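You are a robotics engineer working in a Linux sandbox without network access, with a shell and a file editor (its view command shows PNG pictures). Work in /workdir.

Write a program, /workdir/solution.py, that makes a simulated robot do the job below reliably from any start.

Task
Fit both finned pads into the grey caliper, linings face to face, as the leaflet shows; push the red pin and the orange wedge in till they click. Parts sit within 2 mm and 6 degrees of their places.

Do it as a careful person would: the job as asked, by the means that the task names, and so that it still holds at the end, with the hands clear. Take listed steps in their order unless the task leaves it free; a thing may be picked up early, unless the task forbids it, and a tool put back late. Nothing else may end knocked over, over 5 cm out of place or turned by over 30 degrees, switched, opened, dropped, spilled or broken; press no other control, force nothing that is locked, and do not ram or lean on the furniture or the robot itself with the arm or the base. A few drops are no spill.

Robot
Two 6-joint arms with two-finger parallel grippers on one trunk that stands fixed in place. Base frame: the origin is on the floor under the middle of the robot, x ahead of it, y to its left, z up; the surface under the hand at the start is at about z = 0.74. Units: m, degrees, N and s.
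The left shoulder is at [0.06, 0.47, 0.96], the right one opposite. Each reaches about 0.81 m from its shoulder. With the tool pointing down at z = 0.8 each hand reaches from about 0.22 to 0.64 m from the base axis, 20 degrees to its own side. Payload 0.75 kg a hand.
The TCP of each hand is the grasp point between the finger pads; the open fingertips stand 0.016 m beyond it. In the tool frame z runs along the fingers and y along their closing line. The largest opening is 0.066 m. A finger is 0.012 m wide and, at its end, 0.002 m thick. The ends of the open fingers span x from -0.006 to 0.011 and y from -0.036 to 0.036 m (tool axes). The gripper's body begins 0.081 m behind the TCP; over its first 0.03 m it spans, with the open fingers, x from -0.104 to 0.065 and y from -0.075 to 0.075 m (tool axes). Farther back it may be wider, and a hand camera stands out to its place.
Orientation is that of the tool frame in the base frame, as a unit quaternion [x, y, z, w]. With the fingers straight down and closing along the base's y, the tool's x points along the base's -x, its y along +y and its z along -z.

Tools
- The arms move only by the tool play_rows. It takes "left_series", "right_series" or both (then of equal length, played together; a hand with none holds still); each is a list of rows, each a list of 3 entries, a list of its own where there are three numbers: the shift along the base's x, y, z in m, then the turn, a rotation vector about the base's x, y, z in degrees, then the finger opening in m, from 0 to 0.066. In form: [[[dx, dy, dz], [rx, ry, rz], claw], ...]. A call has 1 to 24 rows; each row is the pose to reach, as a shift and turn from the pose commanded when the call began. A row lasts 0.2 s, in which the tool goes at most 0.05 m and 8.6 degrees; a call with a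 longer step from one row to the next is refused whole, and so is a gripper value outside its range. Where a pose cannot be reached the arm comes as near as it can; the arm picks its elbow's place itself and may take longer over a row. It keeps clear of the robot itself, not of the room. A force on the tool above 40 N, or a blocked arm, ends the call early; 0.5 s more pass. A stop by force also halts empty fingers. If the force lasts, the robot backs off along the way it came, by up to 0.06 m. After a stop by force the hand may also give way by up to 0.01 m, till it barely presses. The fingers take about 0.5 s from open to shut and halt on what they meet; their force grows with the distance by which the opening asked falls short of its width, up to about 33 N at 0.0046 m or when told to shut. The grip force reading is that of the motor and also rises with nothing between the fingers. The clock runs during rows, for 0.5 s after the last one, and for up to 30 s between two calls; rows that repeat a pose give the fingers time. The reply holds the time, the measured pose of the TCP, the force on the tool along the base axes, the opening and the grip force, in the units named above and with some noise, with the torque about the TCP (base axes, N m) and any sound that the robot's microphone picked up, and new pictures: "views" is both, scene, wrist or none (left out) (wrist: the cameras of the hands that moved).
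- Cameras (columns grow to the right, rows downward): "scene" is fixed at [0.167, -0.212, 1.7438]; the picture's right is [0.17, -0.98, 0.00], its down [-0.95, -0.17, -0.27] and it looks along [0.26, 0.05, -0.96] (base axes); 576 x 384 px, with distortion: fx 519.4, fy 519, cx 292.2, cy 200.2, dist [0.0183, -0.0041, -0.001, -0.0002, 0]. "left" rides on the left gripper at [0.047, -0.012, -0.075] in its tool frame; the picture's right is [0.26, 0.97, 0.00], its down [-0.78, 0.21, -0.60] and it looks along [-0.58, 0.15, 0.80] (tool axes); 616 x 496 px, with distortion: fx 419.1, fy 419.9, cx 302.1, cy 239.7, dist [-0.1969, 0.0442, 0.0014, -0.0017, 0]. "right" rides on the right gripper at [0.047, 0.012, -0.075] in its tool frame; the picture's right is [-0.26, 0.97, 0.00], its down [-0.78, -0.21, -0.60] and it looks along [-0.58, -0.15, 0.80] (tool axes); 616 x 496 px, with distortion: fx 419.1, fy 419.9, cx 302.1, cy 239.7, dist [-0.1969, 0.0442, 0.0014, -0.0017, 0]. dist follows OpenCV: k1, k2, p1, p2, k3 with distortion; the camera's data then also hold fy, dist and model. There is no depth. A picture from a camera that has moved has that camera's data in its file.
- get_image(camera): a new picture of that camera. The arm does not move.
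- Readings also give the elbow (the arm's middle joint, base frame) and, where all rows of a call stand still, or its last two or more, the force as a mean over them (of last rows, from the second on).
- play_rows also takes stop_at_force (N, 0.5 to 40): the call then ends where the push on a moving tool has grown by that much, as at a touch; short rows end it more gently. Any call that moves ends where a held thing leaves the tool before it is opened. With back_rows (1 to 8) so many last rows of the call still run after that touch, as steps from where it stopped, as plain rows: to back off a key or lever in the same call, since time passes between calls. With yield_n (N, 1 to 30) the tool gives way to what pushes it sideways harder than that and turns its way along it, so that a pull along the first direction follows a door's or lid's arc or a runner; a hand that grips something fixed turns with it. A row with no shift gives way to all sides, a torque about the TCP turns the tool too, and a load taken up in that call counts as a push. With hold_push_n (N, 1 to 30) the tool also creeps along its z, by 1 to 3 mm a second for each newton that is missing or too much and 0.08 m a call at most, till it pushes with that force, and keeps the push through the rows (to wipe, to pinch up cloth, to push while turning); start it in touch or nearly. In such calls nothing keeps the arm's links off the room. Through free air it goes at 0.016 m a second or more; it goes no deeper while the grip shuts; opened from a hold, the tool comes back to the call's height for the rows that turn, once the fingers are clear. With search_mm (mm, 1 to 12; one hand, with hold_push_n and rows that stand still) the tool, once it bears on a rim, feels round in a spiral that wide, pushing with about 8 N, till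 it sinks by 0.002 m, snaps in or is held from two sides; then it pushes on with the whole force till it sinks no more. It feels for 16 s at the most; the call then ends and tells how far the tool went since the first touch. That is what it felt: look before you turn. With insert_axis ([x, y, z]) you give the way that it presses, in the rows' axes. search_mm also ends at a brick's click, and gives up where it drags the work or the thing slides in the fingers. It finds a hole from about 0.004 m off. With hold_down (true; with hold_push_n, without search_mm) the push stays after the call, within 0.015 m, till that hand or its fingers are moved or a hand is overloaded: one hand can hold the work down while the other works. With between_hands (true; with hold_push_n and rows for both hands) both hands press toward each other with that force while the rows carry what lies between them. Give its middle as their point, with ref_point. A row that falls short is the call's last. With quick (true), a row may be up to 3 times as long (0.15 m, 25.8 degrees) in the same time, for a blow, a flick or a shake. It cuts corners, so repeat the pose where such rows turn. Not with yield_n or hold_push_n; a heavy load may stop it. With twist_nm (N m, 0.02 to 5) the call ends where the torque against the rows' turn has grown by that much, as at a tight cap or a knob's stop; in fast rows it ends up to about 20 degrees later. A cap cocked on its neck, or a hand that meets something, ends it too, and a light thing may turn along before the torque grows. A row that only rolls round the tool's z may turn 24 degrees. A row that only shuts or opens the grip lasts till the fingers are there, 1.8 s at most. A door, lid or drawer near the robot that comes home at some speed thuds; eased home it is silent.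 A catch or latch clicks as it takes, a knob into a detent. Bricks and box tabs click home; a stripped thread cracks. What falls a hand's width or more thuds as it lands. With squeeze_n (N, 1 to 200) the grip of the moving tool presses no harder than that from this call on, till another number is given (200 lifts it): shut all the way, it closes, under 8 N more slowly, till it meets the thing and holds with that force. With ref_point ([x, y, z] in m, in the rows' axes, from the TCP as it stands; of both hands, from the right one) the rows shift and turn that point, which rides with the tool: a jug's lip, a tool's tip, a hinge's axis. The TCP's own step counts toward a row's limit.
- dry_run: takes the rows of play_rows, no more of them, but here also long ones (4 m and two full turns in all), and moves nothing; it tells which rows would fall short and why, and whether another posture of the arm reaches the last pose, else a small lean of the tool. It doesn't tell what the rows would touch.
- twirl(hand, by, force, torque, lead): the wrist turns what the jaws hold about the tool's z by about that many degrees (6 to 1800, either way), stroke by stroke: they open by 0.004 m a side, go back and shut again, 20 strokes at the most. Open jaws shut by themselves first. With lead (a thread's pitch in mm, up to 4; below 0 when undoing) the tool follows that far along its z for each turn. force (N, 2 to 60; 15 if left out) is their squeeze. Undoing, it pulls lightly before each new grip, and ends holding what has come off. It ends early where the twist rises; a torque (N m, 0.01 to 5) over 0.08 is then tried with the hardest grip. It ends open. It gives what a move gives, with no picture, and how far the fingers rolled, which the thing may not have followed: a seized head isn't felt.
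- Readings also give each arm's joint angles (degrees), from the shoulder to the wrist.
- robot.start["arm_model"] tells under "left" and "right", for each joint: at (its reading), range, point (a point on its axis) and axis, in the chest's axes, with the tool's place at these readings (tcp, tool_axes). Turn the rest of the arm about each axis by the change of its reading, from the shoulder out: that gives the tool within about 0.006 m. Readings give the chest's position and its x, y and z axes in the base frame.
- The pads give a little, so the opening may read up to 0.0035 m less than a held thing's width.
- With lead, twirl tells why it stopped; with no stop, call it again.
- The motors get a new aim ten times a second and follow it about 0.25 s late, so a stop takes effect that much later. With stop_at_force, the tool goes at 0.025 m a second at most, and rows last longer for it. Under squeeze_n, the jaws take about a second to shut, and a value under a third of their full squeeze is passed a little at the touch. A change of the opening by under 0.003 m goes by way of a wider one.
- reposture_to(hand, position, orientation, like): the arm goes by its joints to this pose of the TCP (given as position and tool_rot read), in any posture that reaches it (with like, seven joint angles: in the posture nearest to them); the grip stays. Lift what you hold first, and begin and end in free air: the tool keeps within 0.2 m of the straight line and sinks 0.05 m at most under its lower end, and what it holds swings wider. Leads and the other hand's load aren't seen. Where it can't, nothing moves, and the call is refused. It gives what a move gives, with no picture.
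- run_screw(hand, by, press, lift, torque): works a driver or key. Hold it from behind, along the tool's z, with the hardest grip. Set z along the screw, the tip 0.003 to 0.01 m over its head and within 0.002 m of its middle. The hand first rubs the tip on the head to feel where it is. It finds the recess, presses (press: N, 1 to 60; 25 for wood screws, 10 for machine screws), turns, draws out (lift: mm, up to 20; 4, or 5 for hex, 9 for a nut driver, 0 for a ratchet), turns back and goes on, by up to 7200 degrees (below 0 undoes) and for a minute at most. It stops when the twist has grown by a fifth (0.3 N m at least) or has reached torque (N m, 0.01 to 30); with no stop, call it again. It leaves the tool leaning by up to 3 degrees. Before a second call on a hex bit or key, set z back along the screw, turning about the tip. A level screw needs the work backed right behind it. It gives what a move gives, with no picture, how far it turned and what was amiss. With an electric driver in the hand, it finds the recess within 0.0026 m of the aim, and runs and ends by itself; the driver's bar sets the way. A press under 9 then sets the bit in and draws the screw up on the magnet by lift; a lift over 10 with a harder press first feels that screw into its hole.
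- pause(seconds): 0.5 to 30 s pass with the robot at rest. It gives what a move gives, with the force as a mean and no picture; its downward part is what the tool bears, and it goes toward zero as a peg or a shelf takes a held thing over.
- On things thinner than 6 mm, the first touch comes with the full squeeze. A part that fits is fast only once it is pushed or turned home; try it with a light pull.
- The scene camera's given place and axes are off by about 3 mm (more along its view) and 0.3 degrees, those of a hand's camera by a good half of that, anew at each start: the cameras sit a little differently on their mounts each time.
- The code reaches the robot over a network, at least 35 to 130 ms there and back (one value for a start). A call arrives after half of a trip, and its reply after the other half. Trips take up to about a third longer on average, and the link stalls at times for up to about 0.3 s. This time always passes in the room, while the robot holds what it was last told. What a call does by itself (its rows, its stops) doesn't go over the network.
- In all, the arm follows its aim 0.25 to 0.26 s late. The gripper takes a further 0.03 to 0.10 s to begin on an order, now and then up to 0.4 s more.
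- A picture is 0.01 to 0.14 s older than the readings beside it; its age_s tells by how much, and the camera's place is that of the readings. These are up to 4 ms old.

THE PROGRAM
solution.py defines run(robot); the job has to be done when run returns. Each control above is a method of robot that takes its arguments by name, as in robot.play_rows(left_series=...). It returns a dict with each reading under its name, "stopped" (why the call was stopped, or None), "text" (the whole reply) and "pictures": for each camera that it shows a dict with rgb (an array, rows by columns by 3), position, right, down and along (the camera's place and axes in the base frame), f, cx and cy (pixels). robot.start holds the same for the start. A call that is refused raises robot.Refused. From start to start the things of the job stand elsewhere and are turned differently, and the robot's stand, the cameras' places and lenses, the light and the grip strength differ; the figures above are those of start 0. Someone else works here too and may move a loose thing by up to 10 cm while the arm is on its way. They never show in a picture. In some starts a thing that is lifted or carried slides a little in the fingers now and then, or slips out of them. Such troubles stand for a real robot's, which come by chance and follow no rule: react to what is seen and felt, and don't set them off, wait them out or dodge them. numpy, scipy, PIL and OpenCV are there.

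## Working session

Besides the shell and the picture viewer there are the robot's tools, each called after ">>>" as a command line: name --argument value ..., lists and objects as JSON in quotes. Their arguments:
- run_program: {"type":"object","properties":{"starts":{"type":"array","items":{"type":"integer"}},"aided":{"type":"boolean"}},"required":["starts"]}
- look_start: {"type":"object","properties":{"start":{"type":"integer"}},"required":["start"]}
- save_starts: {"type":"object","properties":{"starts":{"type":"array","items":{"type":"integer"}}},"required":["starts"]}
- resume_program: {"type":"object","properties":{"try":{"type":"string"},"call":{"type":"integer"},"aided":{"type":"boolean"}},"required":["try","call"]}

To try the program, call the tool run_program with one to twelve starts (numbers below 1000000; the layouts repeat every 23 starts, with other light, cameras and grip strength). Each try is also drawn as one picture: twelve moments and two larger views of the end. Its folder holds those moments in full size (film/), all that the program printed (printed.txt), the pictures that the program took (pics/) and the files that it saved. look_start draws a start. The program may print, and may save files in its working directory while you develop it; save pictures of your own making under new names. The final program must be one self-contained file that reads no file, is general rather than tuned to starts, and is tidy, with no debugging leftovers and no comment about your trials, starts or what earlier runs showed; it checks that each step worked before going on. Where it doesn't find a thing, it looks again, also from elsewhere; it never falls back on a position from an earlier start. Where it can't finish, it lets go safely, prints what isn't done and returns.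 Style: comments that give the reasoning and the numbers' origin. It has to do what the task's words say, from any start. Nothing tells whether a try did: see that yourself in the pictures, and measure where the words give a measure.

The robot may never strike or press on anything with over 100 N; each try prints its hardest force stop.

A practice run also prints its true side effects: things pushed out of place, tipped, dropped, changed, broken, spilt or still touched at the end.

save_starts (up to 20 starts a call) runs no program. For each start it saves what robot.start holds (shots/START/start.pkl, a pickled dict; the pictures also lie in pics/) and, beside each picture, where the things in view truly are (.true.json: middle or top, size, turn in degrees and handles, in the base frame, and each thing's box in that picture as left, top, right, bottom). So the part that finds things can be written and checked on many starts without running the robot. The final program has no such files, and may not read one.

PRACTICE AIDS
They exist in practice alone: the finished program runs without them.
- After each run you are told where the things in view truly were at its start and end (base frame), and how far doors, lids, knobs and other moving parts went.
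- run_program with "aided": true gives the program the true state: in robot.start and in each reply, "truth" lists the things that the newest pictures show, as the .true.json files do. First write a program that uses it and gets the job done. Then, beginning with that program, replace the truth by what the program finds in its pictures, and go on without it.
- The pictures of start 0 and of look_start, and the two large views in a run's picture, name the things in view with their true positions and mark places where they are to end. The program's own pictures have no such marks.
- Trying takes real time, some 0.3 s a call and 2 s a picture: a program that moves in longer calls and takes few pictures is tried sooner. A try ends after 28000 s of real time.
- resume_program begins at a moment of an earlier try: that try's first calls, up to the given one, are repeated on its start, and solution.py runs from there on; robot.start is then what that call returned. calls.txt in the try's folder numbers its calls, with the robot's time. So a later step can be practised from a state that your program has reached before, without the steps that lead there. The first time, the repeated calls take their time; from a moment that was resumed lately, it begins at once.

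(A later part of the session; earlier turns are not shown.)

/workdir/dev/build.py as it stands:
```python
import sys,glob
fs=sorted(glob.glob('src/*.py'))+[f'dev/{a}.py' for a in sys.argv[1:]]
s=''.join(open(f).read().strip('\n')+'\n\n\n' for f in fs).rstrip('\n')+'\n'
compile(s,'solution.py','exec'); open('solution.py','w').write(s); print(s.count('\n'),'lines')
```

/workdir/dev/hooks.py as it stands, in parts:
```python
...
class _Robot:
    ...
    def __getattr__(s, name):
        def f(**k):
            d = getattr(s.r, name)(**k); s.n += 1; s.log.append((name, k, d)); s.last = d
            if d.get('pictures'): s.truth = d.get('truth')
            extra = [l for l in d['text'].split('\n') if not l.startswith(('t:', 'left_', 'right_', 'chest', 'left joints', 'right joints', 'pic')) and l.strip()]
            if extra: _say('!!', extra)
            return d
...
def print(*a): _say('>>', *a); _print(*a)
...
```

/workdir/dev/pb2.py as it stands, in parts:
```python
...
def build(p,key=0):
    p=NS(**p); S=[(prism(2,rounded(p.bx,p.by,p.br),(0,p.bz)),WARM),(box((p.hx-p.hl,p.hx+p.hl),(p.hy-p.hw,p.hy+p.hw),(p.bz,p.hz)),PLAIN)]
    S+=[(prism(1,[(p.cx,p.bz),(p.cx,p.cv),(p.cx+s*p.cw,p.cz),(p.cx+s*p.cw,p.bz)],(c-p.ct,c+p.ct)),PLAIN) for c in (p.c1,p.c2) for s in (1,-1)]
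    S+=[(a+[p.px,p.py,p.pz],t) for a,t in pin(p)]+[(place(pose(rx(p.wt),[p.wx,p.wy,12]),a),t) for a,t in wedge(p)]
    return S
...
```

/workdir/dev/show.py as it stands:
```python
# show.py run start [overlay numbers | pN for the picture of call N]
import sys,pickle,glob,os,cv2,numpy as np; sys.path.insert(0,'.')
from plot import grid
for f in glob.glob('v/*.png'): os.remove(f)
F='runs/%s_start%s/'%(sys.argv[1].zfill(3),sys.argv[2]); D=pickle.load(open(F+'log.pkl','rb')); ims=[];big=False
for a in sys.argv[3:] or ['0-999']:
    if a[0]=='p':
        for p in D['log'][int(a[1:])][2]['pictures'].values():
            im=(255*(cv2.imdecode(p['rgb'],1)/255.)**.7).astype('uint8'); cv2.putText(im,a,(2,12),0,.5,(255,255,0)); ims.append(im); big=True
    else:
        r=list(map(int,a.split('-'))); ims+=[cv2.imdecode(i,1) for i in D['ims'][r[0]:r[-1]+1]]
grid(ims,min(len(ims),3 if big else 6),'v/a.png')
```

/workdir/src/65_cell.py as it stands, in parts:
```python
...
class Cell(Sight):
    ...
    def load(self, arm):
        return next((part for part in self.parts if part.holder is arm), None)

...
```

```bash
        nose = place(T, seat.nose) - seat.point - seat.nose
        return -nose @ seat.way, norm(np.cross(nose, seat.way)), angle(T[:3, :3] @ seat.way, seat.way)

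    def entered(self, part, seat):
        short, aside, slant = self.offset(part, seat)
        return part.known and -5 < short < seat.mouth - 3 and aside < 3.5 and slant < 15

    def way_out(self, part, seat):
        """The shift that frees a part from the caliper or from where it lies; the wedge's holder is 13 deep."""
        short, aside, _ = self.offset(part, seat)
        if aside < 15 and short < seat.mouth + 12:
            return self.caliper.at[:3, :3] @ seat.way * (short - seat.mouth - 12)
        return 28 * Z

    def insert(self, arm, seat):
        """Bring the held part into its seat while the other hand watches from the side, and let go."""
        part = self.load(arm)
        cost, R = self.best_turn(arm, seat, inv(part.unknown.value))
        if cost == np.inf:
            raise Trouble(f"the {seat.name} is held so that its seat is out of reach")

        def tool(short):
            return self.caliper.at @ seat.at(R, short) @ inv(part.unknown.value)

        def loosen(mm):
            self.check_hold(arm)
            part.loosen((mm, mm / 4, mm), (3 * mm, mm, mm), part.grip.point)

        self.travel(arm, arm.nearest(tool(seat.mouth + 20)))
        loosen(1.5)
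        self.watch(arm, part)
        # The hand's own camera can't tell how the part has swung about the fingers' closing line.
        view = self.look_at(part, 185, [arm.other], side=[-1, -0.5 * arm.side, 0.35])
        if not self.watch(arm.other, part, view):
            raise Trouble(f"the {seat.name} is not to be seen in the fingers")
        for _ in range(5):
            arm.settle(tool(seat.mouth + 6), 2)
            loosen(0.4)
            self.watch(arm, part)
            self.watch(arm.other, part)
            arm.settle(tool(seat.mouth + 3), 0.7 + np.abs(seat.way + 0.4 * X))
            arm.glide(tool(seat.mouth - 6), 2, free=False)
            loosen(0.7)
            if self.watch(arm.other, part) and self.entered(part, seat):
                break
            arm.glide(shift(self.way_out(part, seat)) @ arm.at, 3, free=False)
            loosen(2)
            self.watch(arm.other, part)
        else:
            raise Trouble(f"the {seat.name} does not enter the caliper")
        release = min(self.release(part, seat, R, inv(part.unknown.value), arm.width), seat.releases[-1])
        self.advance(arm, seat, tool(0), release)
        self.check_hold(arm)
        short = self.offset(part, seat)[0] if seat.clicks else 0
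        part.put(self.caliper.at @ seat.at(R, max(short, 0)), 0.3, 0.7, self.caliper)
        self.let_go(arm)
        self.measure(part, seat, [hand.take_up(hand.picture()) for hand in (arm.other, arm)])

    def advance(self, arm, seat, home, release):
        """Move the tool on towards its pose for the seated part, till the click or so far short of it.

        The arm gives by about 1 mm a newton, so aiming at most 14 mm ahead keeps the push gentle."""
        way, stalls = self.caliper.at[:3, :3] @ seat.way, 0
        while stalls < 4:
            short, clicks = gap(home, arm.at)[:3] @ way, arm.clicks
            if release and short < release + 2:
                break
            aim = max(short - 8 - 2 * stalls, release or -2 - 3 * stalls)
            arm.glide(shift(-aim * way) @ home, 2, free=False)
            if arm.clicks > clicks:
                seat.clicked = True
                break
            stalls += gap(home, arm.at)[:3] @ way > short - 2
        arm.rest()

    def measure(self, part, seat, views):
        """Find how deep a part that was let go in the caliper sits there."""
        way = self.caliper.at[:3, :3] @ seat.way
        home = shift(self.offset(part, seat)[0] * way) @ part.at
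        for view in views:
            self.see(view, self.caliper)

        def merit(T):
            return sum(Fit(view, part.shape, T, part.doubt(T, 0.7, 1), 3, self.others(part)).score for view in views)

        part.put(max((shift(-short * way) @ home for short in np.arange(0, seat.mouth, 2)), key=merit),
                 0.4 + np.abs(seat.way), 1, self.caliper)
        if not any([self.see(view, part) for view in views]):
            part.holder, part.known = None, False
            raise Trouble(f"the {seat.name} is not to be seen in the caliper")

    def press(self, part, seat):
        """Push a part that sits proud home with the leading corner of the shut fingertips."""
        tail, way = seat.point + part.unknown.value[:3, :3] @ seat.tail, self.caliper.at[:3, :3] @ seat.way
        back = shift(-(self.offset(part, seat)[0] + 5) * way)
        options = []
        for arm, yaw, lean in itertools.product(self.arms, range(-60, 61, 20), (-50, -35, -20, 20, 35, 50)):
            axes = rz(yaw) @ leaning(lean)
            home = self.caliper.at @ pose(axes, tail) @ shift(-TIPS - 5 * np.sign(axes[:, 0] @ seat.way) * X)
            cost = max(strain(arm.solve(T)) for T in (home, back @ home))
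            options.append((cost + angle(axes[:, 2], seat.way) / 30, arm, home))
        best, _ = cheapest(options, lambda arm, home: 0 if min(self.room(home, 0, self.obstacles(part), 2),
                                                               self.room(back @ home, 0, self.obstacles(), 5) - 3) > 0.7 else np.inf)
        if not best:
            raise Trouble(f"no hand can press the {seat.name} home")
        arm, home = best
        arm.opening = 0
        self.travel(arm, arm.nearest(back @ home @ shift(-25 * Z)))
        arm.settle(back @ home)
        self.advance(arm, seat, home, 0)
        arm.glide(shift(-8 * way) @ arm.at @ shift(-25 * Z), free=False)

    def verify(self, part, seat):
        views = []
        for _ in range(2):
            views.append(self.look_at(part, 170, self.arms, views, side=[-1, -0.3, 0.9]))
        self.measure(part, seat, views)

    def is_home(self, part, seat):
        return self.entered(part, seat) and self.offset(part, seat)[0] < 1.5 and seat.clicked >= seat.clicks

    def attempt(self, seat):
        """One step towards filling a seat, from wherever things stand."""
        parts = [part for part in seat.parts if all(part is not other.part for other in self.seats)]
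        part = next((part for part in parts if part.holder is self.caliper), None)
        if not part:
            if not all(part.known for part in parts):
                self.survey()
            parts = [part for part in parts if part.known]
            if not parts:
                raise Trouble(f"the {seat.name} is not to be found")
            for part in parts:
                self.inspect(part)
            part, arm, grip, stopover = self.plan(parts, seat)
            self.take(part, arm, grip, self.way_out(part, seat))
            if stopover is not None:
                return self.lay_down(arm, stopover)
            seat.clicked = False
            self.insert(arm, seat)
        if not self.is_home(part, seat):
            self.verify(part, seat)
        for _ in range(2):
            if self.entered(part, seat) and not self.is_home(part, seat):
                self.press(part, seat)
                self.verify(part, seat)
        if not self.is_home(part, seat):
            part.put(part.at, 1, 2)
            raise Trouble(f"the {seat.name} does not go home")
        seat.part = part

    def recover(self, seat):
        """Get both hands empty and clear of the work."""
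        for arm in sorted(self.arms, key=lambda arm: not self.load(arm)):
            try:
                if self.load(arm):
                    self.check_hold(arm)
                    arm.follow(arm.line(shift(self.way_out(self.load(arm), seat)) @ arm.at, 4, arm.nearest), free=False)
                    self.lay_down(arm)
                elif self.room(arm.at, arm.width, self.obstacles(), 12) < 12:
                    self.let_go(arm)
            except Trouble as trouble:
                print(f"Trouble: {trouble}.")

    def work(self):
        for arm in sorted(self.arms, key=lambda arm: -arm.side * arm.at[1, 3]):
            arm.park()
        for seat in self.seats:
            for _ in range(8):
                try:
                    self.attempt(seat)
                except Trouble as trouble:
                    print(f"Trouble: {trouble}.")
                    self.recover(seat)
                if seat.part:
                    break
            else:
                break
        for arm in self.arms:
            self.travel(arm, arm.parked)


def run(robot):
    job = Job(robot)
    job.work()
    missing = [seat.name for seat in job.seats if not seat.part]
    print(f"Not fitted: {', '.join(missing)}." if missing else "Both pads, the pin and the wedge are fitted.")
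E
python3 - <<'E'
s=open('/workdir/src/50_arm.py').read()
a=s.index("    def line(self, T"); b=s.index("    def settle(")
s=s[:a]+'''    def line(self, T, pace, solve):
        """Postures along the straight way to T, so many mm apart."""
        step = gap(T, self.at)
        count = int(max(norm(step[:3]), 2 * norm(step[3:])) / pace) + 1
        return [solve(nudged(self.at, step * (k + 1) / count)) for k in range(count)]

    def glide(self, T, pace=6, free=True):
        path = self.line(T, pace, self.solve)
        if any(q is None for q in path):
            raise Trouble(f"the {self.name} arm does not reach {T[:3, 3].round()}")
        self.follow(path, free)

'''+s[b:]
s=s.replace("self.glide(T, np.clip(norm(miss[:3]) / 2.5, 0.1, 6))","self.glide(T, min(norm(miss) / 2.5, 6))")
open('/workdir/src/50_arm.py','w').write(s)
s=open('/workdir/dev/hooks.py').read()
s=s.replace("_run = run\n","""for _n in 'survey inspect take lay_down insert press verify recover let_go'.split(): _wrap(Job, _n) if _n != 'let_go' else None
_offset = Job.entered
def _offset2(self, part, seat):
    r = _offset(self, part, seat); T = inv(self.caliper.at) @ part.at
    _say('  entered', r, 'nose', (place(T, seat.nose) - seat.point - seat.nose).round(1), 'tail', (place(T, seat.tail * np.abs(seat.way)) - seat.point - seat.tail * np.abs(seat.way)).round(1)); return r
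Job.entered = _offset2
_glide = Arm.glide
def _glide2(self, T, pace=6, free=True):
    a = self.at; _glide(self, T, pace, free)
    if not free: _say('  push', gap(T, a)[:3].round(1), 'miss', gap(self.at, T)[:3].round(1), 'F', _R[0].last[self.name + '_wrist_force'], 'w %.1f' % self.width, 'q2 %.0f' % self.q[2])
Arm.glide = _glide2
_plan = Job.plan
def _plan2(self, parts, seat):
    _EXTRA.setdefault('worlds', []).append(dict(seat=self.seats.index(seat), parts=[self.things.index(p) for p in parts], at=[t.at if t.known else None for t in self.things], arms=[[u.value for u in a.unknowns] for a in self.arms]))
    t0 = _time.process_time(); r = _plan(self, parts, seat); g = r[2]
    _say('plan', seat.name, r[0].middle.round(), r[1].name, 'w%.0f lean %.0f skew %.0f' % (g.width, angle(g.axes[:, 2], -Z), 90 - angle(g.axes[:, 2], X)), 'relay' if r[3] is not None else '', '%.0fs' % (_time.process_time() - t0)); return r
Job.plan = _plan2
_run = run
""")
open('/workdir/dev/hooks.py','w').write(s)
s=open('/workdir/dev/plan1.py').read()
s=s.replace("th,arm,g,T,cost=j.plan(things,seat); o+='%s%.0f(%.1f)'%(arm.name[0],lean(g),cost)","th,arm,g,T=j.plan(things,seat); o+='%s%.0f/%.0f/%.0f(%.1f %.1f)'%(arm.name[0],g.width,lean(g),90-angle(g.axes[:,2],X),j.reach_cost(arm,th.at,g),j.way_in(th,th.at,g)[1])")
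s=s.replace("things.remove(th)","things.remove(th)")
open('/workdir/dev/plan1.py','w').write(s)
E
python3 dev/plan1.py
```

```text
 0 [500. -70.] l28/60/-0(0.3 2.7) | r28/60/6(0.0 1.1) | r8/35/0(0.0 1.2) | r28/42/0(0.0 0.0) | 1s
 1 [450.  80.] l28/60/-0(0.0 0.0) | r28/60/-0(0.3 0.7) | r8/35/0(0.0 1.2) | r28/50/0(0.0 0.0) | 1s
 2 [450. -20.] l28/52/-0(0.0 0.0) | r28/68/11(0.2 1.0) | r8/38/-12(0.0 1.0) | r28/42/0(0.2 0.0) | 1s
 3 [450. -70.] l28/68/11(0.0 1.1) | l40/76/0(0.0 0.3)>r28/60/-0(0.0 0.0) | r8/42/0(0.4 0.9) | r28/42/0(0.0 0.0) | 11s
 4 [450.  30.] l28/68/-0(0.1 0.0) | FAIL no hand can take the | r8/38/12(0.0 1.0) | r28/34/0(0.0 0.0) | 2s
 5 [450. -70.] l28/60/-0(0.0 0.0) | l28/100/-0(0.0 0.0)>r28/60/-0(0.0 0.0) | r8/35/0(0.0 1.2) | r28/34/0(0.0 0.6) | 10s
 6 [450.  80.] l28/44/-0(0.0 0.0) | l40/76/0(0.0 0.3)>r28/60/-0(0.0 0.0) | r8/35/0(0.0 1.2) | r28/36/11(0.0 3.2) | 9s
 7 [450. -70.] l28/44/-0(0.0 0.0) | l28/76/-0(0.0 0.0)>r28/60/-0(0.0 0.0) | r8/49/0(0.0 0.7) | r28/42/0(0.0 0.0) | 22s
 8 [450.  30.] l28/44/-0(0.0 0.0) | r28/76/-0(1.2 0.5) | r8/38/-12(0.0 1.0) | r28/42/0(0.0 0.0) | 1s
 9 [450.  80.] l36/76/-0(0.0 0.1)>l28/44/-0(0.0 0.0) | r28/60/6(0.1 0.5) | r8/38/-12(0.0 1.0) | r28/42/0(0.7 0.0) | 17s
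10 [ 500. -120.] l28/60/6(0.0 1.2) | FAIL no hand can take the | r8/42/0(0.0 0.9) | r28/42/-0(0.0 0.0) | 16s
11 [500.  80.] l28/44/-0(0.0 0.0) | r28/68/-0(0.0 0.0) | r8/35/0(0.0 1.2) | r28/50/6(0.0 0.0) | 1s
12 [450. -20.] l28/60/-0(0.1 0.0) | l36/76/-0(0.0 0.0)>r28/60/-0(0.0 0.0) | r8/35/0(0.0 1.2) | r28/42/-0(0.0 0.0) | 22s
13 [500.  80.] l28/60/-6(0.7 0.5) | l28/84/-0(0.0 1.9)>r28/68/-0(0.0 0.0) | r8/38/-12(0.5 1.0) | r28/10/-0(1.0 0.0)>l28/58/-0(0.0 1.5) | 6s
14 [450. -20.] l28/60/-0(0.0 0.0) | r28/84/-0(0.0 0.0)>r28/60/-0(0.0 0.0) | r8/35/0(0.0 1.2) | r28/26/0(0.0 0.0) | 19s
15 [450. -20.] r28/76/-0(0.0 0.0)>l28/44/-0(0.0 0.0) | r28/100/-0(0.0 0.0)>r28/60/-0(0.0 0.0) | r8/35/0(0.0 1.2) | r28/42/0(0.0 0.0) | 39s
16 [ 500. -120.] l28/60/6(0.0 0.5) | r28/60/-6(0.0 3.9) | r8/35/0(0.1 1.2) | r28/42/0(0.0 0.0) | 27s
17 [450.  80.] l28/52/-0(0.6 1.4) | r28/84/-0(0.0 0.0) | r8/35/0(0.0 1.2) | r28/50/0(0.0 0.0) | 1s
18 [ 450. -120.] r28/76/-0(0.0 0.0)>l28/68/-0(0.0 0.0) | r28/68/-6(0.0 4.5) | r8/35/0(0.0 1.2) | r28/42/-0(0.0 0.0) | 22s
19 [450.  80.] l28/68/-0(0.0 0.0) | l40/76/0(0.0 0.3)>r28/60/-0(0.0 0.0) | r8/38/-12(0.0 1.0) | r28/50/0(0.1 0.0) | 5s
20 [ 450. -120.] l28/68/-0(0.0 0.0) | r28/60/-0(0.0 0.0) | r8/31/13(0.0 1.4) | r28/26/0(0.0 0.0) | 1s
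21 [450.  80.] l28/44/-0(0.0 0.0) | r28/52/-0(0.0 0.0) | r8/38/-12(0.4 1.0) | l28/28/11(0.1 0.0) | 1s
22 [500. 130.] l28/68/-0(0.1 0.0) | FAIL no hand can take the | r8/38/-12(0.0 1.0) | l28/26/-0(0.0 0.0) | 1s
```

```bash
cd /workdir
python3 dev/build.py hooks
```

```text
1763 lines
```

>>> run_program --starts '[1]'

```text
start 1: the program ran to its end; ended at 1006 s after 412 calls; force stops 5, the hardest at 52 N; side effects: pk sealant was pushed out of place; picture: runs/017_start1/film.png
truly, at the start (base frame, m): finned pad middle [0.497, 0.204, 0.743], turned 157.0 degrees; finned pad middle [0.359, 0.049, 0.743], turned 180.0 degrees; pad pin middle [0.293, -0.063, 0.766], turned 22.0 degrees; transport wedge middle [0.363, -0.058, 0.779], turned -82.0 degrees; pad board middle [0.313, 0.12, 0.752], turned -120.0 degrees; pin board middle [0.328, -0.062, 0.754], turned -82.0 degrees; chain box middle [0.325, -0.23, 0.754], turned -2.0 degrees; address label middle [0.49, -0.29, 0.815], turned -90.0 degrees; cleat box middle [0.31, -0.31, 0.753], turned 3.0 degrees; label feeder middle [0.516, -0.29, 0.777], turned -90.0 degrees; sealant bottle middle [0.285, -0.385, 0.777], turned -90.0 degrees; rim tape roll middle [0.37, -0.385, 0.753], turned -90.0 degrees; brake leaflet middle [0.662, 0.183, 0.873], turned -91.0 degrees; bar end stopper middle [0.35, 0.442, 0.768], turned -90.0 degrees
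truly, at the end (base frame, m): finned pad middle [0.45, 0.073, 0.834], turned -90.0 degrees; finned pad middle [0.45, 0.087, 0.834], turned 90.0 degrees; pad pin middle [0.44, -0.021, 0.743], turned 18.0 degrees; transport wedge middle [0.364, -0.058, 0.779], turned -82.0 degrees; sealant bottle middle [0.29, -0.4, 0.777], turned -126.0 degrees; cleat box middle [0.352, -0.318, 0.753], turned 22.0 degrees; rim tape roll middle [0.371, -0.371, 0.753], turned -94.0 degrees; chain box middle [0.325, -0.23, 0.754], turned -2.0 degrees; address label middle [0.521, -0.302, 0.815], turned -87.0 degrees; label feeder middle [0.521, -0.285, 0.777], turned -94.0 degrees; shipping carton left bottom flap middle [0.328, -0.535, 0.748], turned to 0.0 degrees (shut 90.0, open 0.0); pad board middle [0.313, 0.12, 0.752], turned -120.0 degrees; right grip rest middle [0.35, 0.56, 0.756], turned -90.0 degrees; shipping carton left wall middle [0.415, -0.535, 0.748], turned to 2.0 degrees (shut 90.0, open 0.0); flanged grip middle [0.35, 0.597, 0.772], turned -3.0 degrees; shipping carton front bottom flap middle [0.324, -0.565, 0.742], turned to 0.0 degrees (shut 90.0, open 0.0)
truly, parts that move: shipping carton left bottom flap turns from 90 (shut) to 0 (open) degrees: 0 at the start, 0 to 0 on the way, 0 at the end; shipping carton left wall turns from 90 (shut) to 0 (open) degrees: 2 at the start, 2 to 2 on the way, 2 at the end; shipping carton front bottom flap turns from 90 (shut) to 0 (open) degrees: 0 at the start, 0 to 0 on the way, 0 at the end; shipping carton left top flap turns from 90 (shut) to 0 (open) degrees: 0 at the start, 0 to 0 on the way, 0 at the end
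Trouble: the pin is no longer where it was.
Trouble: the right arm was stopped: stopped in row 7 (right hand): the force on the tool passed its limit at 52 N (the readings are from after the stop); the commanded pose is now the measured one.
Trouble: the right arm was stopped: stopped in row 8 (right hand): the force on the tool passed its limit at 40 N (the readings are from after the stop); the commanded pose is now the measured one.
Trouble: the right arm was stopped: stopped in row 6 (right hand): the force on the tool passed its limit at 40 N (the readings are from after the stop); the commanded pose is now the measured one.
Trouble: the right arm was stopped: stopped in row 7 (right hand): the force on the tool passed its limit at 40 N (the readings are from after the stop); the commanded pose is now the measured one.
Trouble: the right arm was stopped: stopped in row 7 (right hand): the force on the tool passed its limit at 40 N (the readings are from after the stop); the commanded pose is now the measured one.
Trouble: the right hand does not hold the pin.
Trouble: the pin is not where it seemed to be.
Trouble: the pin is not where it seemed to be.
Trouble: the pin does not enter the caliper.
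Not fitted: pin, wedge.
```

```bash
cd /workdir; cat > dev/tr.sh <<'E'
#!/bin/bash
# tr.sh run start [from-call to-call]
grep -v "see #.*caliper 0\|see #.*board 0\|!! .*stopped" runs/$(printf %03d $1)_start$2/trace.txt | awk -v a=${3:-0} -v b=${4:-99999} '{n=substr($1,2)+0} n>=a&&n<=b' | sed 's/  */ /g; s/\[ /[/g; s/ \]/]/g; s/ [0-9]*s\]/]/' | cut -c1-150
E
chmod +x dev/tr.sh; dev/tr.sh 17 1 0 215
```

```text
[2] survey
[28] see #11 l wedge 0.49 n256 [0.8 -1.7 0.9 0.2 0.7 -1.7]
[28] see #12 r pin NOT SEEN 
[28] see #13 r pin 0.52 n112 [0.4 -0.2 -0.1 -0.4 -0.1 0.4]
[28] inspect pad
[33] see #17 r pad 0.60 n322 [-1. 1. 1. 1.2 -6. -0.4]
[33] see #18 l pad 0.49 n325 [0.2 -0.5 0.3 -1.2 4.6 0.6]
[33] inspect pad
[37] see #20 l pad 0.59 n305 [-1. -0.1 0.4 -1.2 -1.6 -0.1]
[37] see #21 l pad 0.39 n308 [0.1 0.2 0.3 1.1 1.1 -0.]
[37] plan first pad [497. 206. 744.] left w28 lean 68 skew -0 0s
[37] take pad left 
[39] see #22 l pad 0.48 n315 [0.1 0.2 -0.1 0.5 0.8 0.3]
[41] see #23 l pad 0.48 n313 [0.1 -0.2 -0.1 0.1 0.1 0.1]
[44] push [0. 0. 28.] miss [0.5 0.1 0.1] F [2.0, -0.1, -8.6] w 27.0 q2 86
[45] see #24 l pad 0.52 n256 [-0.3 -0.7 0. 0.4 0.1 -0.2]
[45] insert left first pad
[48] see #26 l pad 0.55 n251 [0. 0. 0.1 0. 0.1 0.]
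[50] see #28 r pad 0.48 n260 [0.2 0.9 0.4 -0.1 -0.3 0.2]
[53] see #30 l pad 0.52 n250 [0. -0.1 -0.2 0.2 -0. -0.3]
[54] see #32 r pad 0.47 n268 [0.1 -0.1 -0.3 -0.4 -0.3 0.3]
[56] push [0.7 -0.2 -8.9] miss [0.6 -0.9 -0.2] F [-4.2, 5.5, 6.0] w 26.7 q2 97
[57] see #34 r pad 0.43 n215 [0.3 0.7 -0.6 0.7 -0.8 -0.]
[57] entered True nose [1. 0. 19.2] tail [0.4 -0.5 19.2]
[58] push [-0.5 0.4 -6.3] miss [0. 0.4 -0.5] F [-6.2, 1.6, 5.8] w 26.7 q2 97
[63] see #37 r pad 0.45 n174 [0. -0.1 -0.4 0.5 -1.1 -1.1]
[63] see #38 l pad 0.61 n185 [0.1 -0.3 0.2 -0.3 0.8 0.6]
[63] entered True nose [0.2 -0.3 -0.2] tail [0. -0.4 -0.2]
[63] entered True nose [0.2 -0.3 -0.2] tail [0. -0.4 -0.2]
[63] entered True nose [0.2 -0.3 -0.2] tail [0. -0.4 -0.2]
[63] entered True nose [0.2 -0.3 -0.2] tail [0. -0.4 -0.2]
[63] entered True nose [0.2 -0.3 -0.2] tail [0. -0.4 -0.2]
[63] entered True nose [0.2 -0.3 -0.2] tail [0. -0.4 -0.2]
[63] inspect pad
[69] see #43 l pad 0.55 n321 [0.2 -1.5 -0.2 -1.5 -0.3 0.2]
[69] see #44 r pad 0.47 n305 [-0.5 0.6 1.6 1.1 0.5 -0.2]
[69] plan second pad [359. 51. 744.] right w28 lean 60 skew -0 0s
[69] take pad right 
[71] see #47 r pad 0.41 n315 [0.3 -0.3 -0.1 -0.5 1.2 0.]
[73] see #49 r pad 0.42 n311 [-0.1 -0.1 -0.2 -0. 0.2 0.]
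[76] push [0. 0. 28.] miss [-0.6 1.2 1.3] F [-1.8, -4.1, -8.3] w 26.7 q2 51
[77] see #51 r pad 0.51 n244 [0.6 0.8 1. 0.1 -0.1 -0.1]
[77] insert right second pad
[79] see #53 r pad 0.60 n244 [0.1 -0.1 0.4 0.3 -0.1 0.1]
[81] see #55 l pad 0.55 n266 [-0. -0.7 0.2 0.5 -0.1 -0.1]
[83] see #57 r pad 0.55 n245 [0. 0. -0.1 -0.7 -0.1 -0.1]
[84] see #59 l pad 0.47 n272 [0. -0.2 0.2 0.6 -0.1 -0.1]
[86] push [-0.2 0.5 -8.5] miss [-0. 0.3 -0.3] F [-4.3, -5.8, 5.1] w 26.7 q2 66
[87] see #61 l pad 0.50 n225 [0.2 -0.4 -0.8 -0.2 -0.4 0.2]
[87] entered True nose [0. -0.3 18.8] tail [-0. -0.1 18.8]
[88] push [-0. 0.1 -8.] miss [0.9 -0. 1.2] F [4.4, 2.8, 4.8] w 26.7 q2 66
[89] push [-0.9 0. -2.] miss [0.7 -0. 0.8] F [5.5, 1.4, 5.8] w 26.7 q2 66
[94] see #64 l pad 0.49 n177 [-0.1 -0.3 -0.6 -0.2 -0.8 0.8]
[94] see #65 r pad 0.59 n131 [-0.2 -0.3 0.1 -1.9 0.5 -0.4]
[94] entered True nose [-0.3 -1.3 -0.4] tail [-0.4 0.1 -0.5]
[94] entered True nose [-0.3 -1.3 -0.4] tail [-0.4 0.1 -0.5]
[94] entered True nose [-0.3 -1.3 -0.4] tail [-0.4 0.1 -0.5]
[94] entered True nose [-0.3 -1.3 -0.4] tail [-0.4 0.1 -0.5]
[94] entered True nose [-0.3 -1.3 -0.4] tail [-0.4 0.1 -0.5]
[94] entered True nose [-0.3 -1.3 -0.4] tail [-0.4 0.1 -0.5]
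[94] inspect pin
[98] !! ["right hand out of reach, approached as far as the arm can: row 15 (row 15: the arm would meet the robot's body; short by 0.005 m and 9.0 deg
[99] see #68 r pin 0.46 n129 [-0.6 -0.5 -0.4 -0.9 -0.1 0.1]
[99] see #69 r pin 0.52 n64 [0. 0.1 1.1 0.5 0.1 -0.]
[99] plan pin [292. -62. 766.] right w8 lean 35 skew 0 0s
[99] take pin right 
[101] !! ['right hand out of reach, approached as far as the arm can: row 5 (row 5: joint 4 at its end (1 is at the shoulder); short by 0.004 m and 3.
[101] see #71 r pin NOT SEEN 
[101] >> Trouble: the pin is no longer where it was.
[101] recover pin
[102] !! ['right hand out of reach, approached as far as the arm can: row 1 (row 1: joint 4 at its end (1 is at the shoulder); short by 0.006 m and 6.
[103] !! ["right hand out of reach, approached as far as the arm can: row 3 (row 3: the arm would meet the robot's body; short by 0.016 m and 6.0 degr
[103] survey
[104] !! ['right hand out of reach, approached as far as the arm can: row 1 (row 1: joint 4 at its end (1 is at the shoulder); short by 0.017 m and 6.
[106] >> Trouble: the right arm was stopped: stopped in row 7 (right hand): the force on the tool passed its limit at 52 N (the readings are from afte
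[106] recover pin
[107] !! ['stops so far: 1, the hardest at 52 N']
[108] !! ['stops so far: 1, the hardest at 52 N']
[108] survey
[109] !! ['stops so far: 1, the hardest at 52 N']
[110] !! ['stops so far: 1, the hardest at 52 N']
[111] !! ['stops so far: 1, the hardest at 52 N']
[112] !! ['stops so far: 1, the hardest at 52 N']
[113] !! ['stops so far: 1, the hardest at 52 N']
[114] !! ['stops so far: 1, the hardest at 52 N']
[115] !! ['stops so far: 1, the hardest at 52 N']
[116] !! ['stops so far: 1, the hardest at 52 N']
[117] !! ['stops so far: 1, the hardest at 52 N']
[118] !! ['stops so far: 1, the hardest at 52 N']
[119] !! ['stops so far: 1, the hardest at 52 N']
[120] !! ['stops so far: 1, the hardest at 52 N']
[121] !! ['stops so far: 1, the hardest at 52 N']
[122] !! ['stops so far: 1, the hardest at 52 N']
[123] !! ['stops so far: 1, the hardest at 52 N']
[124] !! ['stops so far: 1, the hardest at 52 N']
[125] !! ['stops so far: 1, the hardest at 52 N']
[126] !! ['stops so far: 1, the hardest at 52 N']
[127] !! ['stops so far: 1, the hardest at 52 N']
[128] !! ['stops so far: 1, the hardest at 52 N']
[129] !! ['stops so far: 1, the hardest at 52 N']
[130] !! ['stops so far: 1, the hardest at 52 N']
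[131] !! ['stops so far: 1, the hardest at 52 N']
[131] see #78 l wedge 0.49 n246 [0.2 -0.6 0.8 0.5 -0.3 0.2]
[131] see #79 r pin NOT SEEN 
[131] see #80 r pin NOT SEEN 
[131] see #81 r pin 0.40 n128 [-0.2 -2. -0.1 -0.2 -0. 0.1]
[131] inspect pin
[132] !! ['stops so far: 1, the hardest at 52 N']
[133] !! ['stops so far: 1, the hardest at 52 N']
[134] !! ['stops so far: 1, the hardest at 52 N']
[135] !! ['stops so far: 1, the hardest at 52 N']
[136] !! ['stops so far: 1, the hardest at 52 N']
[136] see #84 r pin 0.46 n129 [-0.2 -0.4 -0.4 -1.4 -0.2 -0.]
[136] see #85 l pin 0.52 n113 [0. -0.1 0.7 0.7 0.1 0.]
[136] plan pin [293. -62. 766.] right w8 lean 35 skew 0 0s
[136] take pin right 
[137] !! ['stops so far: 1, the hardest at 52 N']
[138] !! ['stops so far: 1, the hardest at 52 N']
[139] !! ['stops so far: 1, the hardest at 52 N']
[139] see #87 r pin 0.47 n111 [0.4 -0.2 -0.2 -0.7 -0.1 -0.9]
[140] !! ['stops so far: 1, the hardest at 52 N']
[141] !! ['stops so far: 1, the hardest at 52 N']
[142] !! ['stops so far: 1, the hardest at 52 N']
[143] !! ['stops so far: 1, the hardest at 52 N']
[143] see #89 r pin 0.46 n122 [0. -0. -0.1 -0.7 -0.1 -0.5]
[144] !! ['stops so far: 1, the hardest at 52 N']
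[145] !! ['stops so far: 1, the hardest at 52 N']
[146] !! ['stops so far: 1, the hardest at 52 N']
[146] push [0. 0. 28.] miss [1.1 1.3 4.3] F [-0.8, -1.2, -8.2] w 6.7 q2 117
[147] !! ['stops so far: 1, the hardest at 52 N']
[147] see #91 r pin 0.69 n113 [0.5 1. 2.2 5.5 0.7 -1.2]
[147] insert right pin
[148] !! ['stops so far: 1, the hardest at 52 N']
[149] !! ['stops so far: 1, the hardest at 52 N']
[149] see #92 r pin 0.45 n121 [0.5 -0.9 -4.3 -5.7 0. 0.6]
[150] !! ['stops so far: 1, the hardest at 52 N']
[151] !! ['stops so far: 1, the hardest at 52 N']
[151] see #94 l pin 0.47 n121 [0.1 -0.2 0.9 0.6 0. -0.1]
[152] !! ['stops so far: 1, the hardest at 52 N']
[153] !! ['stops so far: 1, the hardest at 52 N']
[154] !! ['stops so far: 1, the hardest at 52 N']
[155] !! ['stops so far: 1, the hardest at 52 N']
[155] see #96 r pin 0.57 n120 [0. -0.1 -0.4 -1. 0. -0.7]
[156] !! ['stops so far: 1, the hardest at 52 N']
[156] see #98 l pin 0.47 n114 [0.2 -0.1 0.6 0.8 0. -0.]
[157] !! ['stops so far: 1, the hardest at 52 N']
[158] !! ['stops so far: 1, the hardest at 52 N']
[158] push [-0.1 8. 0.3] miss [2.5 -5.2 -4.3] F [-13.5, -16.1, 1.0] w 6.7 q2 78
[159] !! ['stops so far: 1, the hardest at 52 N']
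[159] see #100 l pin 0.45 n97 [0. -0.2 -0. 0.1 -0. 0.1]
[159] entered False nose [1.1 -38.8 -4.1] tail [1.4 -38.7 -3.8]
[160] !! ['stops so far: 1, the hardest at 52 N']
[160] push [0. -14.2 -0.] miss [1.8 1.6 7.3] F [14.5, 14.3, -3.8] w 6.4 q2 82
[161] !! ['stops so far: 1, the hardest at 52 N']
[161] see #102 l pin 0.46 n117 [0.3 -0.7 -1.9 -2.9 -0. -0.3]
[162] !! ['stops so far: 1, the hardest at 52 N']
[163] !! ['stops so far: 1, the hardest at 52 N']
[164] !! ['stops so far: 1, the hardest at 52 N']
[164] see #104 r pin 0.58 n119 [-0.3 0.9 0.4 0.1 -0. 0.5]
[165] !! ['stops so far: 1, the hardest at 52 N']
[165] see #106 l pin 0.46 n114 [-0.1 -0.2 0.4 0.3 -0. -0.]
[166] !! ['stops so far: 1, the hardest at 52 N']
[167] !! ['stops so far: 1, the hardest at 52 N']
[167] push [-0.6 9.2 0.4] miss [0.5 -2.1 -2.2] F [-13.0, -15.5, 1.6] w 6.4 q2 80
[168] !! ['stops so far: 1, the hardest at 52 N']
[168] see #108 l pin 0.43 n96 [0. -0.1 -0.1 0.2 -0. 0.2]
[168] entered True nose [0.2 -37. -2.4] tail [0.5 -37. -2.4]
[169] !! ['stops so far: 1, the hardest at 52 N']
[169] push [-0.6 8. 2.4] miss [0.1 -2.3 -2.3] F [-11.6, -14.9, 3.4] w 6.4 q2 79
[170] !! ['stops so far: 1, the hardest at 52 N']
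[170] push [-0.1 8. 2.3] miss [0. -2.8 -1.8] F [-13.1, -16.4, 1.8] w 6.4 q2 78
[171] !! ['stops so far: 1, the hardest at 52 N']
[171] push [-0. 8. 1.8] miss [0.4 -2.3 -1.5] F [-13.6, -17.1, 1.5] w 6.4 q2 76
[172] !! ['stops so far: 1, the hardest at 52 N']
[172] push [-0.4 8. 1.5] miss [1.2 -5.4 -2.] F [-16.9, -22.4, 4.6] w 6.7 q2 75
[173] !! ['stops so far: 1, the hardest at 52 N']
[173] push [-1.2 8. 2.] miss [1.7 -7.3 -2.3] F [-21.1, -30.8, 7.3] w 6.7 q2 74
[174] >> Trouble: the right arm was stopped: stopped in row 8 (right hand): the force on the tool passed its limit at 40 N (the readings are from afte
[174] recover pin
[175] >> Trouble: the right arm was stopped: stopped in row 6 (right hand): the force on the tool passed its limit at 40 N (the readings are from afte
[175] inspect pin
[176] !! ['stops so far: 3, the hardest at 52 N']
[177] !! ['stops so far: 3, the hardest at 52 N']
[178] !! ['stops so far: 3, the hardest at 52 N']
[179] !! ['stops so far: 3, the hardest at 52 N']
[180] !! ['stops so far: 3, the hardest at 52 N']
[180] see #111 r pin 0.43 n96 [0.5 -1.8 -0.4 -0.4 0.2 -1.2]
[180] see #112 l pin 0.57 n75 [0.2 0. -1. -0.1 0. -0.1]
[180] plan pin [449. 60. 839.] right w8 lean 42 skew 0 0s
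[180] take pin right 
[181] !! ['stops so far: 3, the hardest at 52 N']
[182] !! ['stops so far: 3, the hardest at 52 N']
[183] !! ['stops so far: 3, the hardest at 52 N']
[183] see #114 r pin 0.59 n80 [0.8 0.5 -0.6 -4.5 0. -1.7]
[184] !! ['stops so far: 3, the hardest at 52 N']
[185] !! ['stops so far: 3, the hardest at 52 N']
[186] !! ['stops so far: 3, the hardest at 52 N']
[187] !! ['stops so far: 3, the hardest at 52 N']
[188] !! ['stops so far: 3, the hardest at 52 N']
[188] see #116 r pin 0.55 n84 [0.2 -0.4 -0.5 -2.5 -0. -0.8]
[189] !! ['stops so far: 3, the hardest at 52 N']
[190] !! ['stops so far: 3, the hardest at 52 N']
[191] !! ['stops so far: 3, the hardest at 52 N']
[192] !! ['stops so far: 3, the hardest at 52 N']
[193] !! ['stops so far: 3, the hardest at 52 N']
[194] !! ['stops so far: 3, the hardest at 52 N']
[195] >> Trouble: the right arm was stopped: stopped in row 7 (right hand): the force on the tool passed its limit at 40 N (the readings are from afte
[195] recover pin
[196] >> Trouble: the right arm was stopped: stopped in row 7 (right hand): the force on the tool passed its limit at 40 N (the readings are from afte
[196] inspect pin
[197] !! ['stops so far: 5, the hardest at 52 N']
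[198] !! ['stops so far: 5, the hardest at 52 N']
[199] !! ['stops so far: 5, the hardest at 52 N']
[200] !! ['stops so far: 5, the hardest at 52 N']
[200] see #119 r pin 0.53 n102 [1.4 -0.1 -0.1 0.3 0.5 -3.3]
[200] see #120 l pin 0.58 n95 [0.1 -0.1 0.2 -0.6 -0. -0.1]
[200] plan pin [450. 55. 839.] right w8 lean 42 skew 0 0s
[200] take pin right 
[201] !! ['stops so far: 5, the hardest at 52 N']
[202] !! ['stops so far: 5, the hardest at 52 N']
[203] !! ['stops so far: 5, the hardest at 52 N']
[203] see #122 r pin 0.58 n94 [0.2 -0.9 -0.9 -3. -0.1 -0.1]
[204] !! ['stops so far: 5, the hardest at 52 N']
[205] !! ['stops so far: 5, the hardest at 52 N']
[205] see #124 r pin 0.56 n95 [-0.1 -0. -0.3 -1.9 -0.1 0.]
[206] !! ['stops so far: 5, the hardest at 52 N']
[207] !! ['stops so far: 5, the hardest at 52 N']
[208] !! ['stops so far: 5, the hardest at 52 N']
[209] !! ['stops so far: 5, the hardest at 52 N']
[210] !! ['stops so far: 5, the hardest at 52 N']
[211] !! ['stops so far: 5, the hardest at 52 N']
[212] !! ['stops so far: 5, the hardest at 52 N']
[213] !! ['stops so far: 5, the hardest at 52 N']
[213] >> Trouble: the right hand does not hold the pin.
[213] recover pin
[213] survey
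[214] !! ['stops so far: 5, the hardest at 52 N']
[215] !! ['stops so far: 5, the hardest at 52 N']
```

```bash
cd /workdir && sed -i "s/('t:', 'left_'/('stops so', 't:', 'left_'/" dev/hooks.py && sed -i 's/\\|!! .\*stopped/\\|!! .*stop/' dev/tr.sh && grep "out of reach" runs/017_start1/trace.txt | cut -c1-700 | head -3; python3 - <<'E'
import pickle,numpy as np
np.set_printoptions(precision=0,suppress=True,linewidth=200)
D=pickle.load(open('runs/017_start1/log.pkl','rb'))
for m in D['moves']:
    if 95<=m['n']<=110: print(m['n'],m['arm'],m['q0'],m['goal'],m['q'])
print(D['log'][0][2]['arm_model']['right'])
E
```

```text
[98 249s] !! ["right hand out of reach, approached as far as the arm can: row 15 (row 15: the arm would meet the robot's body; short by 0.005 m and 9.0 degrees)"]
[101 258s] !! ['right hand out of reach, approached as far as the arm can: row 5 (row 5: joint 4 at its end (1 is at the shoulder); short by 0.004 m and 3.0 degrees)']
[102 260s] !! ['right hand out of reach, approached as far as the arm can: row 1 (row 1: joint 4 at its end (1 is at the shoulder); short by 0.006 m and 6.0 degrees)']
95 left [-63.  14. 123.  91.  40. -77.] [-28. -16. 113.   0.  83. -28.] [-29. -16. 113.  -0.  83. -28.]
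96 right [42. 46. 72. 75. 41. 82.] [ 50.  24. 100.  29.  50.  80.] [ 49.  24. 100.  29.  51.  80.]
98 right [ 49.  24. 100.  29.  51.  80.] [ 86.  34.  95. -42.  68.  44.] [ 74.  31.  97. -20.  63.  54.]
100 right [ 61.  28. 104.   4.  51.  59.] [ 44.  23. 120.  60.  30.  76.] [ 43.  24. 137. 141.  31.  27.]
103 right [ 49.  28. 142. 176.  49.  27.] [ 49.  24. 147. 130.  50.  27.] [ 49.  28. 142. 175.  50.  28.]
105 right [ 49.  28. 142. 175.  50.  28.] [ 32.   4. 101.   6.  84.  19.] [ 13.  17. 138. 113.  30.  13.]
108 right [ 21.  28. 138. 142.  47.  11.] [ 18.  23. 143. 130.  48.  11.] [ 17.  22. 142. 129.  48.  12.]
109 right [ 17.  22. 142. 129.  48.  12.] [ 32.   4. 101.   6.  84.  19.] [32.  5. 98.  6. 86. 18.]
{'at': [51.83, 16.44, 0.0, 71.87, 0.03, 92.54, 51.72], 'range': [[-175.0, 175.0], [-104.0, 70.0], [0.0, 0.0], [2.0, 178.0], [-175.0, 175.0], [-105.0, 126.0], [-175.0, 175.0]], 'point': [[0.06, -0.47, -0.048], [0.06, -0.47, 0.0], [0.06, -0.47, 0.0], [0.1478, -0.3583, 0.2709], [0.2713, -0.2012, 0.2768], [0.3331, -0.1226, 0.2797], [0.3321, -0.1238, 0.175]], 'axis': [[0.0, 0.0, 1.0], [-0.7862, 0.618, 0.0], [0.0, 0.0, 0.0], [-0.7862, 0.618, 0.0], [0.6177, 0.7859, 0.0296], [-0.7862, 0.618, 0.0004], [-0.0095, -0.0113, -0.9999]], 'slides': [False, False, False, False, False, False, False], 'tcp': [0.3313, -0.1248, 0.08], 'tool_axes': [[-1.0, -0.0012, 0.0087], [-0.0013, 0.9999, -0.0113], [-0.0087, -0.0113, -0.9999]]}
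```

View /workdir/runs/017_start1/film.png

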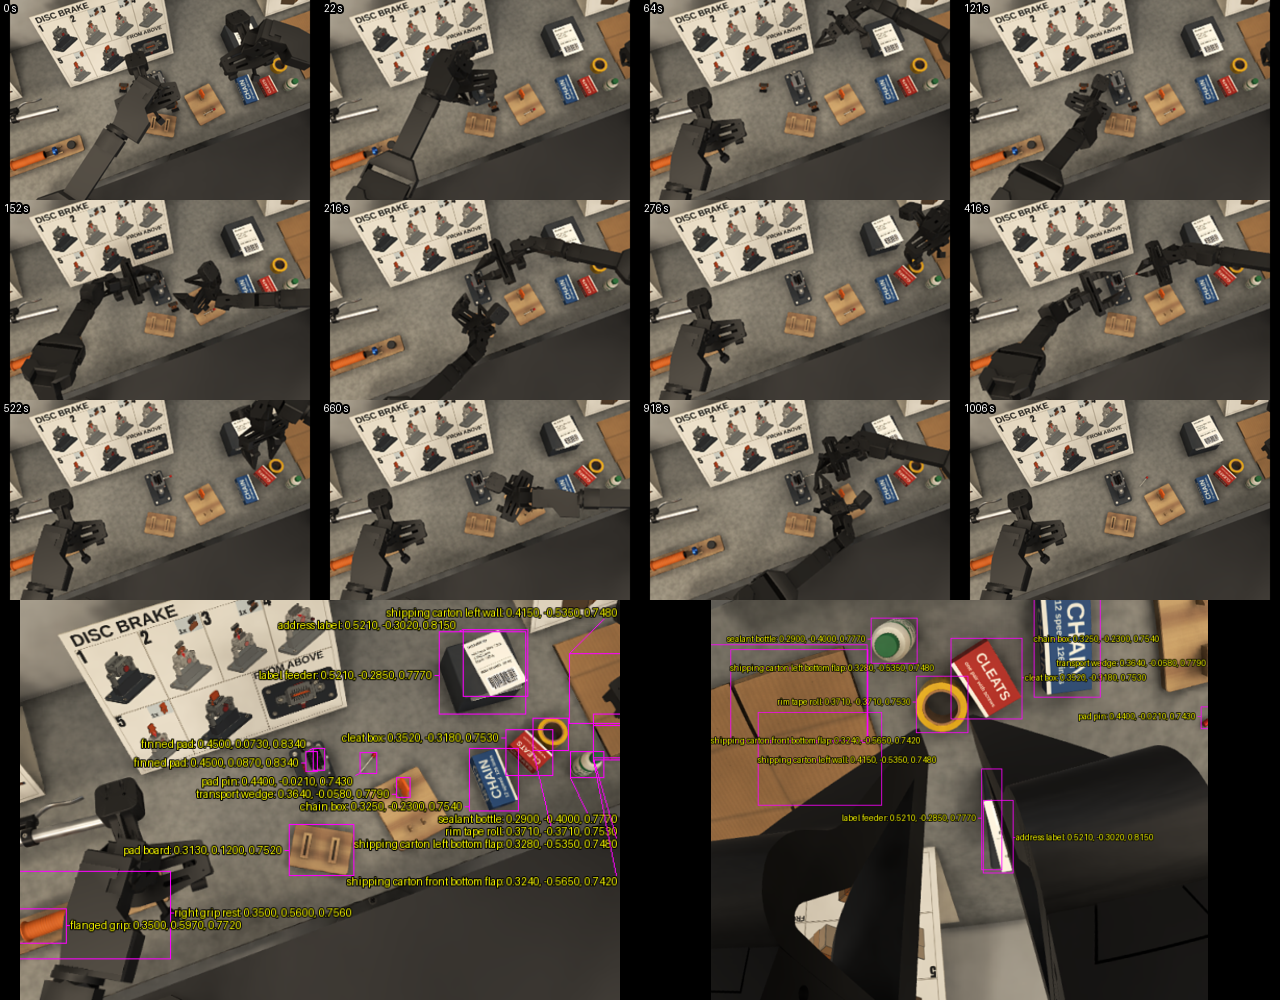

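```bash
cd /workdir && python3 dev/show.py 17 1 p54 p84 p156 p168 p178 p180
```

```text
(no output)
```

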